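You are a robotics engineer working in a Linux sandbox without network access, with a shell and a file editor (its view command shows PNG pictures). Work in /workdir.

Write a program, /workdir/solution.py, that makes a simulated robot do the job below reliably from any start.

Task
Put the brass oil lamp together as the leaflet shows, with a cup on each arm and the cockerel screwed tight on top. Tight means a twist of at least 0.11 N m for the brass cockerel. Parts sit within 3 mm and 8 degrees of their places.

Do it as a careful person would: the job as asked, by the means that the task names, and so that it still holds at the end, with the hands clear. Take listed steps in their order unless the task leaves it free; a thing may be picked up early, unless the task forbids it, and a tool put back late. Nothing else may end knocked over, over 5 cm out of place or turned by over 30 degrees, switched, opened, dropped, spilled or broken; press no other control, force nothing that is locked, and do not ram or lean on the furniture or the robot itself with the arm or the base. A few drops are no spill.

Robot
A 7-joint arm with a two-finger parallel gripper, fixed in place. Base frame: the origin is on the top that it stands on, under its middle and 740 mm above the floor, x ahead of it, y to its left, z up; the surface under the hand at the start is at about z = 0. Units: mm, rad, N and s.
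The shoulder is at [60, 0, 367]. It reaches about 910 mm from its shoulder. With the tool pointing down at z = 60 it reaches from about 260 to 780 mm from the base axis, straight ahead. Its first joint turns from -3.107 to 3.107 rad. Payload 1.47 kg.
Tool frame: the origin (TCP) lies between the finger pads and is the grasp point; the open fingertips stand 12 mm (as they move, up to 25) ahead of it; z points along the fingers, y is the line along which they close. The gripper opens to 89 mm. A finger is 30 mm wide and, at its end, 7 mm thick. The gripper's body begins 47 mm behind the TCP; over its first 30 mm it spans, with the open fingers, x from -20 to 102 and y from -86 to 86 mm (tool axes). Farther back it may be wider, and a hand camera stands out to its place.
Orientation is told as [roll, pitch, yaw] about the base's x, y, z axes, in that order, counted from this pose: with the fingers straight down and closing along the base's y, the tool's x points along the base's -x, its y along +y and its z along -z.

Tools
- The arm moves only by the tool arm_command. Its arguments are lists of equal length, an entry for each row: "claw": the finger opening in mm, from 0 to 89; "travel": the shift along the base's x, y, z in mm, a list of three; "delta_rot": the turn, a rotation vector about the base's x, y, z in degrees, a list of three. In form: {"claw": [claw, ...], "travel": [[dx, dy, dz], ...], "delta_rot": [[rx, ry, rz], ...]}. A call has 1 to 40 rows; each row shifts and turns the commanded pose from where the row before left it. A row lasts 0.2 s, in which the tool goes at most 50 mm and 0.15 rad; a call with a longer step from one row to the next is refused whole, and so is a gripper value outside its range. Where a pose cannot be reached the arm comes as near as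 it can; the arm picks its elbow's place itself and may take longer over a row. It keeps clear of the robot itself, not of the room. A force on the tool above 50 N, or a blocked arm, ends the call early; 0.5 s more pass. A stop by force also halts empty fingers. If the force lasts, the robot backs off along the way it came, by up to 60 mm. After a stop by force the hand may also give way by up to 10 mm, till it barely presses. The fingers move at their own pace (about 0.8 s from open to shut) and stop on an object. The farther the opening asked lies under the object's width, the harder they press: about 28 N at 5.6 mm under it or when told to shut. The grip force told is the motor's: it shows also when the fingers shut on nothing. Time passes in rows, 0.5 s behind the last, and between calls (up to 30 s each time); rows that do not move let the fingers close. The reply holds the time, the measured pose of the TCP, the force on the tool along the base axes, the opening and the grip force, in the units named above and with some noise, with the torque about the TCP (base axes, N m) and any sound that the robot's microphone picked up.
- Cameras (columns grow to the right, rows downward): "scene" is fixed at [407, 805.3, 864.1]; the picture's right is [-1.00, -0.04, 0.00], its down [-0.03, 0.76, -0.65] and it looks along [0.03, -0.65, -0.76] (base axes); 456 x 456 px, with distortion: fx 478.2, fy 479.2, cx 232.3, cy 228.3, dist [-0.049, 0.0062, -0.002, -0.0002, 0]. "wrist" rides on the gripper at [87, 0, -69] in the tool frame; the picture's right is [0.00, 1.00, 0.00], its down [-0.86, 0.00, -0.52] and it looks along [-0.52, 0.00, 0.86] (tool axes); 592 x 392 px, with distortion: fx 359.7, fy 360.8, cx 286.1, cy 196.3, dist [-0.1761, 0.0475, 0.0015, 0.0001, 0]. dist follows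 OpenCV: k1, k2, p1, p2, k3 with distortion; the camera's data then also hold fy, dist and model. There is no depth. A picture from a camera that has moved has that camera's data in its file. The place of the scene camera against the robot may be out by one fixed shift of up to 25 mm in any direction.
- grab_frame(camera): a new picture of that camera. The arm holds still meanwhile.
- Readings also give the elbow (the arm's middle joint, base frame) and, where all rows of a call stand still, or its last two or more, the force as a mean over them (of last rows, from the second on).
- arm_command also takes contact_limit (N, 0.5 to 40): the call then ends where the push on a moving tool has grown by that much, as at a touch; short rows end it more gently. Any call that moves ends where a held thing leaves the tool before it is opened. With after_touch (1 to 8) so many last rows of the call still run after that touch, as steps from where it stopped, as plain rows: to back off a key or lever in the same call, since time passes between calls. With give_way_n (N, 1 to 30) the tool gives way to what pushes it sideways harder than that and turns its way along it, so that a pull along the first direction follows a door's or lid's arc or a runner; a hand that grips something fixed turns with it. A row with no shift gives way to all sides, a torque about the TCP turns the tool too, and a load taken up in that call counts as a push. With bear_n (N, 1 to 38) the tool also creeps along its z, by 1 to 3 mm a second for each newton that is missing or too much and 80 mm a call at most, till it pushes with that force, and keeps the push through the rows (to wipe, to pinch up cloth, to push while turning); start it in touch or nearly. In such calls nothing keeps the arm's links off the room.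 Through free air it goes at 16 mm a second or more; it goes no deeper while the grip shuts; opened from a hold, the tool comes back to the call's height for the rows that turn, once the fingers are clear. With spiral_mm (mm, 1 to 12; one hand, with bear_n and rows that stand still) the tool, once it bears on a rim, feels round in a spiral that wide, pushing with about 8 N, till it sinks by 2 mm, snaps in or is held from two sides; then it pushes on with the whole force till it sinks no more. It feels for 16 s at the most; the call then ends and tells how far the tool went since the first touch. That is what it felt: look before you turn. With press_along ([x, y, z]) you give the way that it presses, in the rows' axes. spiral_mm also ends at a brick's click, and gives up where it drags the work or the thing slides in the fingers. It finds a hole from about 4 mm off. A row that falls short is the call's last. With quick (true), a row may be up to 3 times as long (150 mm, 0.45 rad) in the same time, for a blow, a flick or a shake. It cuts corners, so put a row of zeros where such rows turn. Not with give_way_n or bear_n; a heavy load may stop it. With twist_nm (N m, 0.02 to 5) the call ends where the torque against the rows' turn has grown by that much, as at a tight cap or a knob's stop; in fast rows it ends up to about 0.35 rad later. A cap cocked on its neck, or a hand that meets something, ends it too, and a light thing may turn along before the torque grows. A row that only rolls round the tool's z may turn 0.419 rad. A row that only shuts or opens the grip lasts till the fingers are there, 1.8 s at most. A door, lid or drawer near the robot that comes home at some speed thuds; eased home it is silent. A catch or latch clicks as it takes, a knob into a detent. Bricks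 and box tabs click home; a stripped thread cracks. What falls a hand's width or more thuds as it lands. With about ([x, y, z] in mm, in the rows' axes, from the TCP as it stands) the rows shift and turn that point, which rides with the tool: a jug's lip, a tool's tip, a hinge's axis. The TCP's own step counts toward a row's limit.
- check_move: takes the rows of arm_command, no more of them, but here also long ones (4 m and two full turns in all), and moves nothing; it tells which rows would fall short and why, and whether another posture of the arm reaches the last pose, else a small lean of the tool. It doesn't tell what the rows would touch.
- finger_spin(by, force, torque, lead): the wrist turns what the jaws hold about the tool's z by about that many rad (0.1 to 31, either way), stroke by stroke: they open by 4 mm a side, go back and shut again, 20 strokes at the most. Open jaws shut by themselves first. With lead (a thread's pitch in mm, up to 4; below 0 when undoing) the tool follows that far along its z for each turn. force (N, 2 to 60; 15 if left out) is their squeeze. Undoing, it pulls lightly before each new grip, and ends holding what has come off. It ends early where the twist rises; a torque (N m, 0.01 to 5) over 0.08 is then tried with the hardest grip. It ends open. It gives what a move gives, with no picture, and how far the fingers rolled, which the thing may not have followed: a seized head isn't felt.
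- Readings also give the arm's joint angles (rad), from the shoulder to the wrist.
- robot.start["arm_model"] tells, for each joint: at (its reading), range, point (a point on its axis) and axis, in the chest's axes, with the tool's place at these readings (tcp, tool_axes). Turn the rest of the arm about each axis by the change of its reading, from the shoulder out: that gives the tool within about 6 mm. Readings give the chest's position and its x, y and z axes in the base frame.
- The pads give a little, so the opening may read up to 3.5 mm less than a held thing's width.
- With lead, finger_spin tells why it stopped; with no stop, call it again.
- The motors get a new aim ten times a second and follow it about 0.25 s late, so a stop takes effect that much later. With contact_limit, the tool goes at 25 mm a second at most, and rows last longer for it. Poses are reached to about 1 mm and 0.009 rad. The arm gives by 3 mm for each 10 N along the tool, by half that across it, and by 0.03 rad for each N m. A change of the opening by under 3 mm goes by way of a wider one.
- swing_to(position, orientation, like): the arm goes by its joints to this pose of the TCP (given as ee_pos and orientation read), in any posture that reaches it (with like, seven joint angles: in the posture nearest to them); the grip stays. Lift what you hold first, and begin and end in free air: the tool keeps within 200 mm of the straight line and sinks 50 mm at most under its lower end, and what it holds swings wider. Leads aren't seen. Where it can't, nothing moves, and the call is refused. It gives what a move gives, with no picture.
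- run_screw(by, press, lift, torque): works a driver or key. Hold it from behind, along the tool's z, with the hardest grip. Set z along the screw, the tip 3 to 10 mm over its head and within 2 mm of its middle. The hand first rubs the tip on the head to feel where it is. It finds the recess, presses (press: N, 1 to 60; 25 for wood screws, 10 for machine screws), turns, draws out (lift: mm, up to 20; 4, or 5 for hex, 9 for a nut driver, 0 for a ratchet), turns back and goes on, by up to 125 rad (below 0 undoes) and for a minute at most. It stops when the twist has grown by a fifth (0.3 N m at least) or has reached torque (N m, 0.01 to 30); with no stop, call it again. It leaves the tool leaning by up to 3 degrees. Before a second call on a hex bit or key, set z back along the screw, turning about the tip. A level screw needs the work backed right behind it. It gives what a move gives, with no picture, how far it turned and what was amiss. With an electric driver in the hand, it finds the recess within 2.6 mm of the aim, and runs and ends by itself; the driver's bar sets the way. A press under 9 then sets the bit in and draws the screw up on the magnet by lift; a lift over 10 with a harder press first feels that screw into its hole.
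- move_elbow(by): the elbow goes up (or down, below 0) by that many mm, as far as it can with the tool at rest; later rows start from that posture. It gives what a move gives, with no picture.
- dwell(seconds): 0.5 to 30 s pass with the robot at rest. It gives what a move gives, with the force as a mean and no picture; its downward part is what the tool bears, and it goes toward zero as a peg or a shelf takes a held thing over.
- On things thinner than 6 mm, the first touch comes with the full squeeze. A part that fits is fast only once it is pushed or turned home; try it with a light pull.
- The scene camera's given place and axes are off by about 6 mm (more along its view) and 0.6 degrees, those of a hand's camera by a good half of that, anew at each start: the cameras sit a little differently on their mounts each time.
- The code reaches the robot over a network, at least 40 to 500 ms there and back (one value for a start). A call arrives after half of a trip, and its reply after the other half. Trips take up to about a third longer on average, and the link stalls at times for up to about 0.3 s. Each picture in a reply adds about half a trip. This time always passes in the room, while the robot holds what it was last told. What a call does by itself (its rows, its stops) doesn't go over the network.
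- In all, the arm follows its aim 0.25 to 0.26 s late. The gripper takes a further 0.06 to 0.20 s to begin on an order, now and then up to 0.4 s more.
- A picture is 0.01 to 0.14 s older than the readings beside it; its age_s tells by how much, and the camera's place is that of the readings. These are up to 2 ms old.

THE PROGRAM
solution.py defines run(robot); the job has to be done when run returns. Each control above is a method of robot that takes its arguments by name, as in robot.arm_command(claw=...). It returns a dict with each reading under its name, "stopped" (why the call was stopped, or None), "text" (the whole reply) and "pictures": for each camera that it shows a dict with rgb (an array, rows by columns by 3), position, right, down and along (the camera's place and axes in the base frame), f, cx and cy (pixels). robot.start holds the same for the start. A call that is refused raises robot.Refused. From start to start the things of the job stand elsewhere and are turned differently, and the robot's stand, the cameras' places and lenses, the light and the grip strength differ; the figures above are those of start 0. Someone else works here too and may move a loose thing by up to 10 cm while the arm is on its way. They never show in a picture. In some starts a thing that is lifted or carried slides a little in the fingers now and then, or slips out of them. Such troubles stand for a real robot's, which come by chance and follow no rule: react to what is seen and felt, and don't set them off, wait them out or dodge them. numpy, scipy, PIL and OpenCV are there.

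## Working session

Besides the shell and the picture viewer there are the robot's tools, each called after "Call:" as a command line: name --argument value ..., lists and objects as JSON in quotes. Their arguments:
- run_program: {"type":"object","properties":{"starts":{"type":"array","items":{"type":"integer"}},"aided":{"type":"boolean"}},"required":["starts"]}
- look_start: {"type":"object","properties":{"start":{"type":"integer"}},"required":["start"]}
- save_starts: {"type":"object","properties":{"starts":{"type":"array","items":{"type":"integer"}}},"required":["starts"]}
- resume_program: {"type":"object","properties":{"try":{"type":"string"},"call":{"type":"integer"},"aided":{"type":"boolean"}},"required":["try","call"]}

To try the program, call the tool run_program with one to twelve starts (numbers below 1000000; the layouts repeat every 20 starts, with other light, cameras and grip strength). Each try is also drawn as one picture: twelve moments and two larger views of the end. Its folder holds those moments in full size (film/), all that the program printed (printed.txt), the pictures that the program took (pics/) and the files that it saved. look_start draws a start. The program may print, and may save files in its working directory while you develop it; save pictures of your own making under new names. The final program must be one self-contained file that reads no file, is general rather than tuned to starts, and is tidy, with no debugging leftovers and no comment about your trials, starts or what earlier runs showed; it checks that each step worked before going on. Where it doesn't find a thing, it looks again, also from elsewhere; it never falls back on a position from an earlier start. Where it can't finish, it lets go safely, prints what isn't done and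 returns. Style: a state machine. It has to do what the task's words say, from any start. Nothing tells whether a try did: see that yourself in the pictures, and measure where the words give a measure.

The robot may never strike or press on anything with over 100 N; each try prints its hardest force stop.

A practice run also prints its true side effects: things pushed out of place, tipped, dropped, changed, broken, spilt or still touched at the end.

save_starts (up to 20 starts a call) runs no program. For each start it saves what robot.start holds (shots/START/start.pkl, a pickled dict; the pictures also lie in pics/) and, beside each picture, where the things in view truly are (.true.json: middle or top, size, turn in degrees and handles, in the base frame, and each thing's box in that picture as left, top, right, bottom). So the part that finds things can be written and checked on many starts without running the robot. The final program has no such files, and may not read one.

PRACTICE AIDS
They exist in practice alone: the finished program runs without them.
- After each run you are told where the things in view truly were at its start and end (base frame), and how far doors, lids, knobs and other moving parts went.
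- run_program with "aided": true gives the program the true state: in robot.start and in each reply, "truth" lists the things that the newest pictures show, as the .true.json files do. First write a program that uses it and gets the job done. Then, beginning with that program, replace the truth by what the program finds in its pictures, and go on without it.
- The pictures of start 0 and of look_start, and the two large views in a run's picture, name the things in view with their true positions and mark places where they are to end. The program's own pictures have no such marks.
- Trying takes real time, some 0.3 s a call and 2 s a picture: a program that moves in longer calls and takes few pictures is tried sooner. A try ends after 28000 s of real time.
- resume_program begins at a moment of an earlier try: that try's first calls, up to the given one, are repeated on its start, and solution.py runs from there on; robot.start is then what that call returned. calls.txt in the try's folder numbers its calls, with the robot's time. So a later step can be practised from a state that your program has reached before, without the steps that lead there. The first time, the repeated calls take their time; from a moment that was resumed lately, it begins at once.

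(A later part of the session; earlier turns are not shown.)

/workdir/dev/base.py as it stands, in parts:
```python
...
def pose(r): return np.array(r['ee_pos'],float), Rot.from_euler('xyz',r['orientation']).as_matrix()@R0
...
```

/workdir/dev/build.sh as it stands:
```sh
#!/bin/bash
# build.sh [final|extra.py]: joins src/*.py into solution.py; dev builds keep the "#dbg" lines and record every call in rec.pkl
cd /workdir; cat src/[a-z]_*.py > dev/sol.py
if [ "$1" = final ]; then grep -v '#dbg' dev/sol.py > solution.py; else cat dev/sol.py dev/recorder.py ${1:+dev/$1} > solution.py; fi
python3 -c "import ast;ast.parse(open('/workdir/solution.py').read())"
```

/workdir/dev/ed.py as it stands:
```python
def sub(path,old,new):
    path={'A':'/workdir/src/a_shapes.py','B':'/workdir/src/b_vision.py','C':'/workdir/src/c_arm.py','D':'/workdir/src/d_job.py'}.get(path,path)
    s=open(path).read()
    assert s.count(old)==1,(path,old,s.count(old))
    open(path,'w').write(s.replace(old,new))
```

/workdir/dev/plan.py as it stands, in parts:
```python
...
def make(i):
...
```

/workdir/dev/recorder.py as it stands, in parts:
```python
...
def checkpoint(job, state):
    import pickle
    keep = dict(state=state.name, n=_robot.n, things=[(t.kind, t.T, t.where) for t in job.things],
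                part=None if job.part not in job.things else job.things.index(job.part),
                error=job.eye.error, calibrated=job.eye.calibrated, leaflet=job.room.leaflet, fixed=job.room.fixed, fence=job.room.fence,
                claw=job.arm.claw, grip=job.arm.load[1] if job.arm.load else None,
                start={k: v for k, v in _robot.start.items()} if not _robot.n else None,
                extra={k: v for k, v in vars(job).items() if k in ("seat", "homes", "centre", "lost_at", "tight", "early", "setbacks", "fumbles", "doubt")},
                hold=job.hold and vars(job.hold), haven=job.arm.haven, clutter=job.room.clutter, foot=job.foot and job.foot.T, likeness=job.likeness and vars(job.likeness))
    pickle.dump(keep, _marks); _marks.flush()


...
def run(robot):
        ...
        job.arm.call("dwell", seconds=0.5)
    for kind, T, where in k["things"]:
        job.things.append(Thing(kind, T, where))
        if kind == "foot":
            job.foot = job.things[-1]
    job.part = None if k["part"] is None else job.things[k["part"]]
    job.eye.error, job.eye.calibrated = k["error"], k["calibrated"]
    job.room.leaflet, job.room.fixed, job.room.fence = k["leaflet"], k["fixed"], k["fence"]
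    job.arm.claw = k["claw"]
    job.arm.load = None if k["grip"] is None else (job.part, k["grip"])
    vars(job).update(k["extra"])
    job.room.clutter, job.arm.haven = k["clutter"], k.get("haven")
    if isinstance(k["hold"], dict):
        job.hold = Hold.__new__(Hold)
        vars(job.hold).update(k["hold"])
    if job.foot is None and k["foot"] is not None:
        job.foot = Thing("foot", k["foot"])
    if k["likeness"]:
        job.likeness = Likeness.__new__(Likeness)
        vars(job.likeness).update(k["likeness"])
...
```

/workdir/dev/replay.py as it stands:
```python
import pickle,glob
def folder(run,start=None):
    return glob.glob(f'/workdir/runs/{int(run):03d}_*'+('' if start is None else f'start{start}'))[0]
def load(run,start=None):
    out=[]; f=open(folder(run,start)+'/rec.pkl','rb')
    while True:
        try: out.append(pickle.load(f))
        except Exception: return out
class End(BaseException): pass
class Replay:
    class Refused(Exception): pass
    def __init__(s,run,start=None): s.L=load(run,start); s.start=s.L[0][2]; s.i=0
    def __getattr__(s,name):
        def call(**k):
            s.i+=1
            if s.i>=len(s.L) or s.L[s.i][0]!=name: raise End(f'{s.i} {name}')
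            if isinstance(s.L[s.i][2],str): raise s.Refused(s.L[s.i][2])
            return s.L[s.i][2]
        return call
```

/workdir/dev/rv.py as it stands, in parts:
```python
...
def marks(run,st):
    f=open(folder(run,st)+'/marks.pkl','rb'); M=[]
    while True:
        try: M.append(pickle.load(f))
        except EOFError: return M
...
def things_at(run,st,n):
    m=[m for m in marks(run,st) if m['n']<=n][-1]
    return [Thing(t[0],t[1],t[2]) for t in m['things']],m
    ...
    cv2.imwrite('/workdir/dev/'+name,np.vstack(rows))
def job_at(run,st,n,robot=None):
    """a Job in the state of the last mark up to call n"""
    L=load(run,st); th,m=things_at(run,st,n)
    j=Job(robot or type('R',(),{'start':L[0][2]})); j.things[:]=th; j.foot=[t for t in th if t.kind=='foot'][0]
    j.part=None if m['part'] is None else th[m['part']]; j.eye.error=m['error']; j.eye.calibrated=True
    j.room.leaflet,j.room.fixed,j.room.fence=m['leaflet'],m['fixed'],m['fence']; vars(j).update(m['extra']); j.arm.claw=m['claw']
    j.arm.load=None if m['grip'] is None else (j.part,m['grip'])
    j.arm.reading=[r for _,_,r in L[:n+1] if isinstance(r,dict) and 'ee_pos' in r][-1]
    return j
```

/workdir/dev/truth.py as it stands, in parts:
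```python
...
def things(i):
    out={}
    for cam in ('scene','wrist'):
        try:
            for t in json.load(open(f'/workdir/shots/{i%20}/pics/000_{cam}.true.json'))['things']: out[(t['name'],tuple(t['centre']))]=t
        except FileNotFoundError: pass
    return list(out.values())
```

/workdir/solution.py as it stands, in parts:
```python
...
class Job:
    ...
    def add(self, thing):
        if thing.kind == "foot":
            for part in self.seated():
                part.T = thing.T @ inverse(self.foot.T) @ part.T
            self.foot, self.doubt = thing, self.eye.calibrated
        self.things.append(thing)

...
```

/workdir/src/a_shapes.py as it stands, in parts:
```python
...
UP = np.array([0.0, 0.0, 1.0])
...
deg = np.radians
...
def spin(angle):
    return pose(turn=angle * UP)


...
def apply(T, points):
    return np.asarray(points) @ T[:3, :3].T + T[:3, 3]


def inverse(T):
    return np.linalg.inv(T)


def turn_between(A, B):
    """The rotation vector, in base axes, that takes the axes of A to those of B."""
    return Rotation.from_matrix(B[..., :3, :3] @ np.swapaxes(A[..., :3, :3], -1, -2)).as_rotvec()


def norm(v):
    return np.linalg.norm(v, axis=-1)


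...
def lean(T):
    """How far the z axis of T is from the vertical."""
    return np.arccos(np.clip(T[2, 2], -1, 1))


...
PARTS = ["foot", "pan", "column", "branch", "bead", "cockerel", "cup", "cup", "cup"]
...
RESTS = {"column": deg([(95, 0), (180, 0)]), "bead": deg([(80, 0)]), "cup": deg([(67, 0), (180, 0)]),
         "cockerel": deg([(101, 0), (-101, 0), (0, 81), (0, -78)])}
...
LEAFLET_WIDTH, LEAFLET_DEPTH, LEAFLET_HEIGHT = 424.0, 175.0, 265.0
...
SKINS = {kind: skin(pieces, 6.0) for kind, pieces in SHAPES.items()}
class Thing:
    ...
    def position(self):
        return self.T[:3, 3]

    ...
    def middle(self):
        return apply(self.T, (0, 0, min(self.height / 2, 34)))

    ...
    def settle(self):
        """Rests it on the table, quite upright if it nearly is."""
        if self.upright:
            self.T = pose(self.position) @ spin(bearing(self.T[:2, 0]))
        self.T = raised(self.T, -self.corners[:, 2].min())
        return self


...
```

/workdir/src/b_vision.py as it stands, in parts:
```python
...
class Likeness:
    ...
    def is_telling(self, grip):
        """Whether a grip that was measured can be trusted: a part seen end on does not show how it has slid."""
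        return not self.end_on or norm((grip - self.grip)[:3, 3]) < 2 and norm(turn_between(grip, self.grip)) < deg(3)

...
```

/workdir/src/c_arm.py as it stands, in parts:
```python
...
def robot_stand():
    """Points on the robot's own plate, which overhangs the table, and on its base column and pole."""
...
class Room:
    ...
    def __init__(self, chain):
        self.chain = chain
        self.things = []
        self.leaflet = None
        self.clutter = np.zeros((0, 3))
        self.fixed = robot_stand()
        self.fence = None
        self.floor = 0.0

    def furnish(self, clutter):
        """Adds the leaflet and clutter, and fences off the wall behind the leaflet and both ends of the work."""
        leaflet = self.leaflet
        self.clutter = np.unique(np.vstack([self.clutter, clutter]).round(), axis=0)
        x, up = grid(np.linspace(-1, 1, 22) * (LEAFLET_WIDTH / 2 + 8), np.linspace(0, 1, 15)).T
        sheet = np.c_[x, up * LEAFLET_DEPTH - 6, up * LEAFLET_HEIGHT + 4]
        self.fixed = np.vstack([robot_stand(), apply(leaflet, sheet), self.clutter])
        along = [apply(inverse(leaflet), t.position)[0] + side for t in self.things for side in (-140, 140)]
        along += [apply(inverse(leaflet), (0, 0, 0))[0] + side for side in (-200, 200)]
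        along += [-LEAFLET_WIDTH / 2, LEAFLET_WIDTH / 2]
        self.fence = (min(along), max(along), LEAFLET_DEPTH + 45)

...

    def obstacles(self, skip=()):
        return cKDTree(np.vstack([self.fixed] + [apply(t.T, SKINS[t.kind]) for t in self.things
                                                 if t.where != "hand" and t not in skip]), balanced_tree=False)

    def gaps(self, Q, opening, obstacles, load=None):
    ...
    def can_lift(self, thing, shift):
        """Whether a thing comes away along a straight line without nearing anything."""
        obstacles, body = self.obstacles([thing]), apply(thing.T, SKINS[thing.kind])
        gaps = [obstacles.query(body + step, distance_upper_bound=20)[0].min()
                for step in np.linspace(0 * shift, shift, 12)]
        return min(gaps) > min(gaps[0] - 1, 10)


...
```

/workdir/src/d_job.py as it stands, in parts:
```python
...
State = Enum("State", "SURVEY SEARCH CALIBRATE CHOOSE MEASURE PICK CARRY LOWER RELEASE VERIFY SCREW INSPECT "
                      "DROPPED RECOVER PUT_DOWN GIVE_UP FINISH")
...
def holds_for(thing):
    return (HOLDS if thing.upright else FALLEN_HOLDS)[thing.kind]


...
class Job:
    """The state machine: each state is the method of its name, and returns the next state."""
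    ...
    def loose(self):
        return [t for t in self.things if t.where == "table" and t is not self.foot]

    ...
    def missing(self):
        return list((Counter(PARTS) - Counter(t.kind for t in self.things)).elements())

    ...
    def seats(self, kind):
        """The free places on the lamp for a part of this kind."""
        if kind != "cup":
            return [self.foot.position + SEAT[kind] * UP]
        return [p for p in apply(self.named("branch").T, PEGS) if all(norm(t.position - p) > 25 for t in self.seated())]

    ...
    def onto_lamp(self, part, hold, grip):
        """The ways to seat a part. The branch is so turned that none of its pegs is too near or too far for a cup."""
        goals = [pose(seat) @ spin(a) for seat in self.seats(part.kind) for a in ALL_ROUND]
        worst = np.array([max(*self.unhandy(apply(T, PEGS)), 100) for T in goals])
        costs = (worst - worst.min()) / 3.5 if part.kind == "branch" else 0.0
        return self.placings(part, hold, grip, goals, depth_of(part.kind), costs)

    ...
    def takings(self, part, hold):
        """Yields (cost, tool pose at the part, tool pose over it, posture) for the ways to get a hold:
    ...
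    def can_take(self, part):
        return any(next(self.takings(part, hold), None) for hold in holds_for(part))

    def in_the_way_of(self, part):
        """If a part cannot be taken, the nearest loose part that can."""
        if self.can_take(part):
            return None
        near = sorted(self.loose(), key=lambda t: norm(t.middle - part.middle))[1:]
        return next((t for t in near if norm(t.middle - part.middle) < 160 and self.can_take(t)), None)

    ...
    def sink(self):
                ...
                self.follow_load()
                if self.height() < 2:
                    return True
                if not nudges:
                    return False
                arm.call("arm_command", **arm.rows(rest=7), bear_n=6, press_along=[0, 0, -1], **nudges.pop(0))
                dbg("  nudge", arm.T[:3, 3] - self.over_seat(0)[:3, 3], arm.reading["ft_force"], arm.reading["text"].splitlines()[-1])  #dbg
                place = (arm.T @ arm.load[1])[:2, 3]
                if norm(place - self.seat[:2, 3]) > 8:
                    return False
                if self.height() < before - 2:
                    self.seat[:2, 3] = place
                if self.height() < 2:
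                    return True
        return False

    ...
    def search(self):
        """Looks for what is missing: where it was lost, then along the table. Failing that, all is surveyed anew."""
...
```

View /workdir/runs/027_start97/film.png

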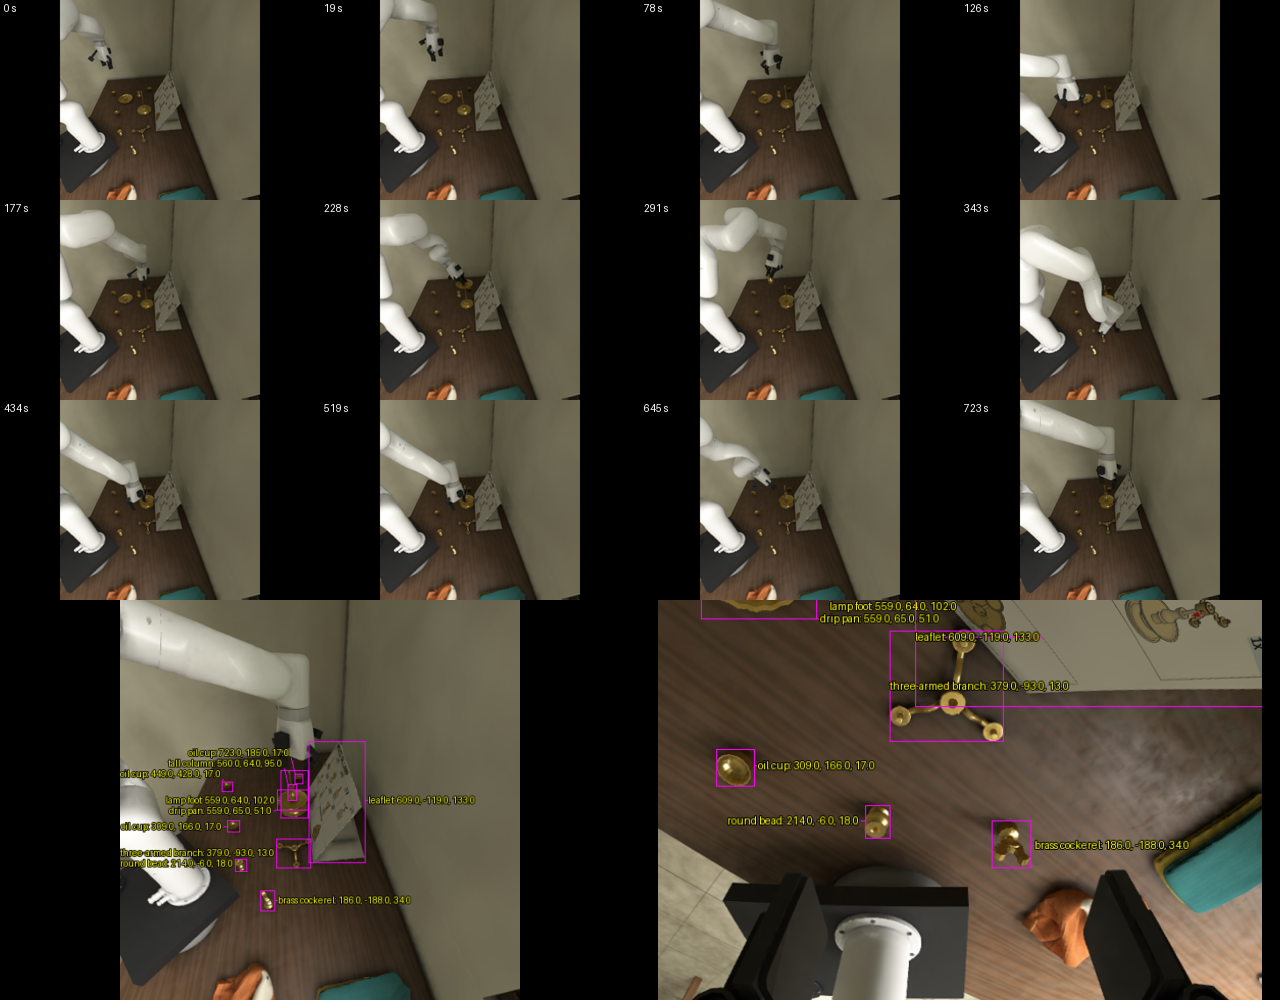

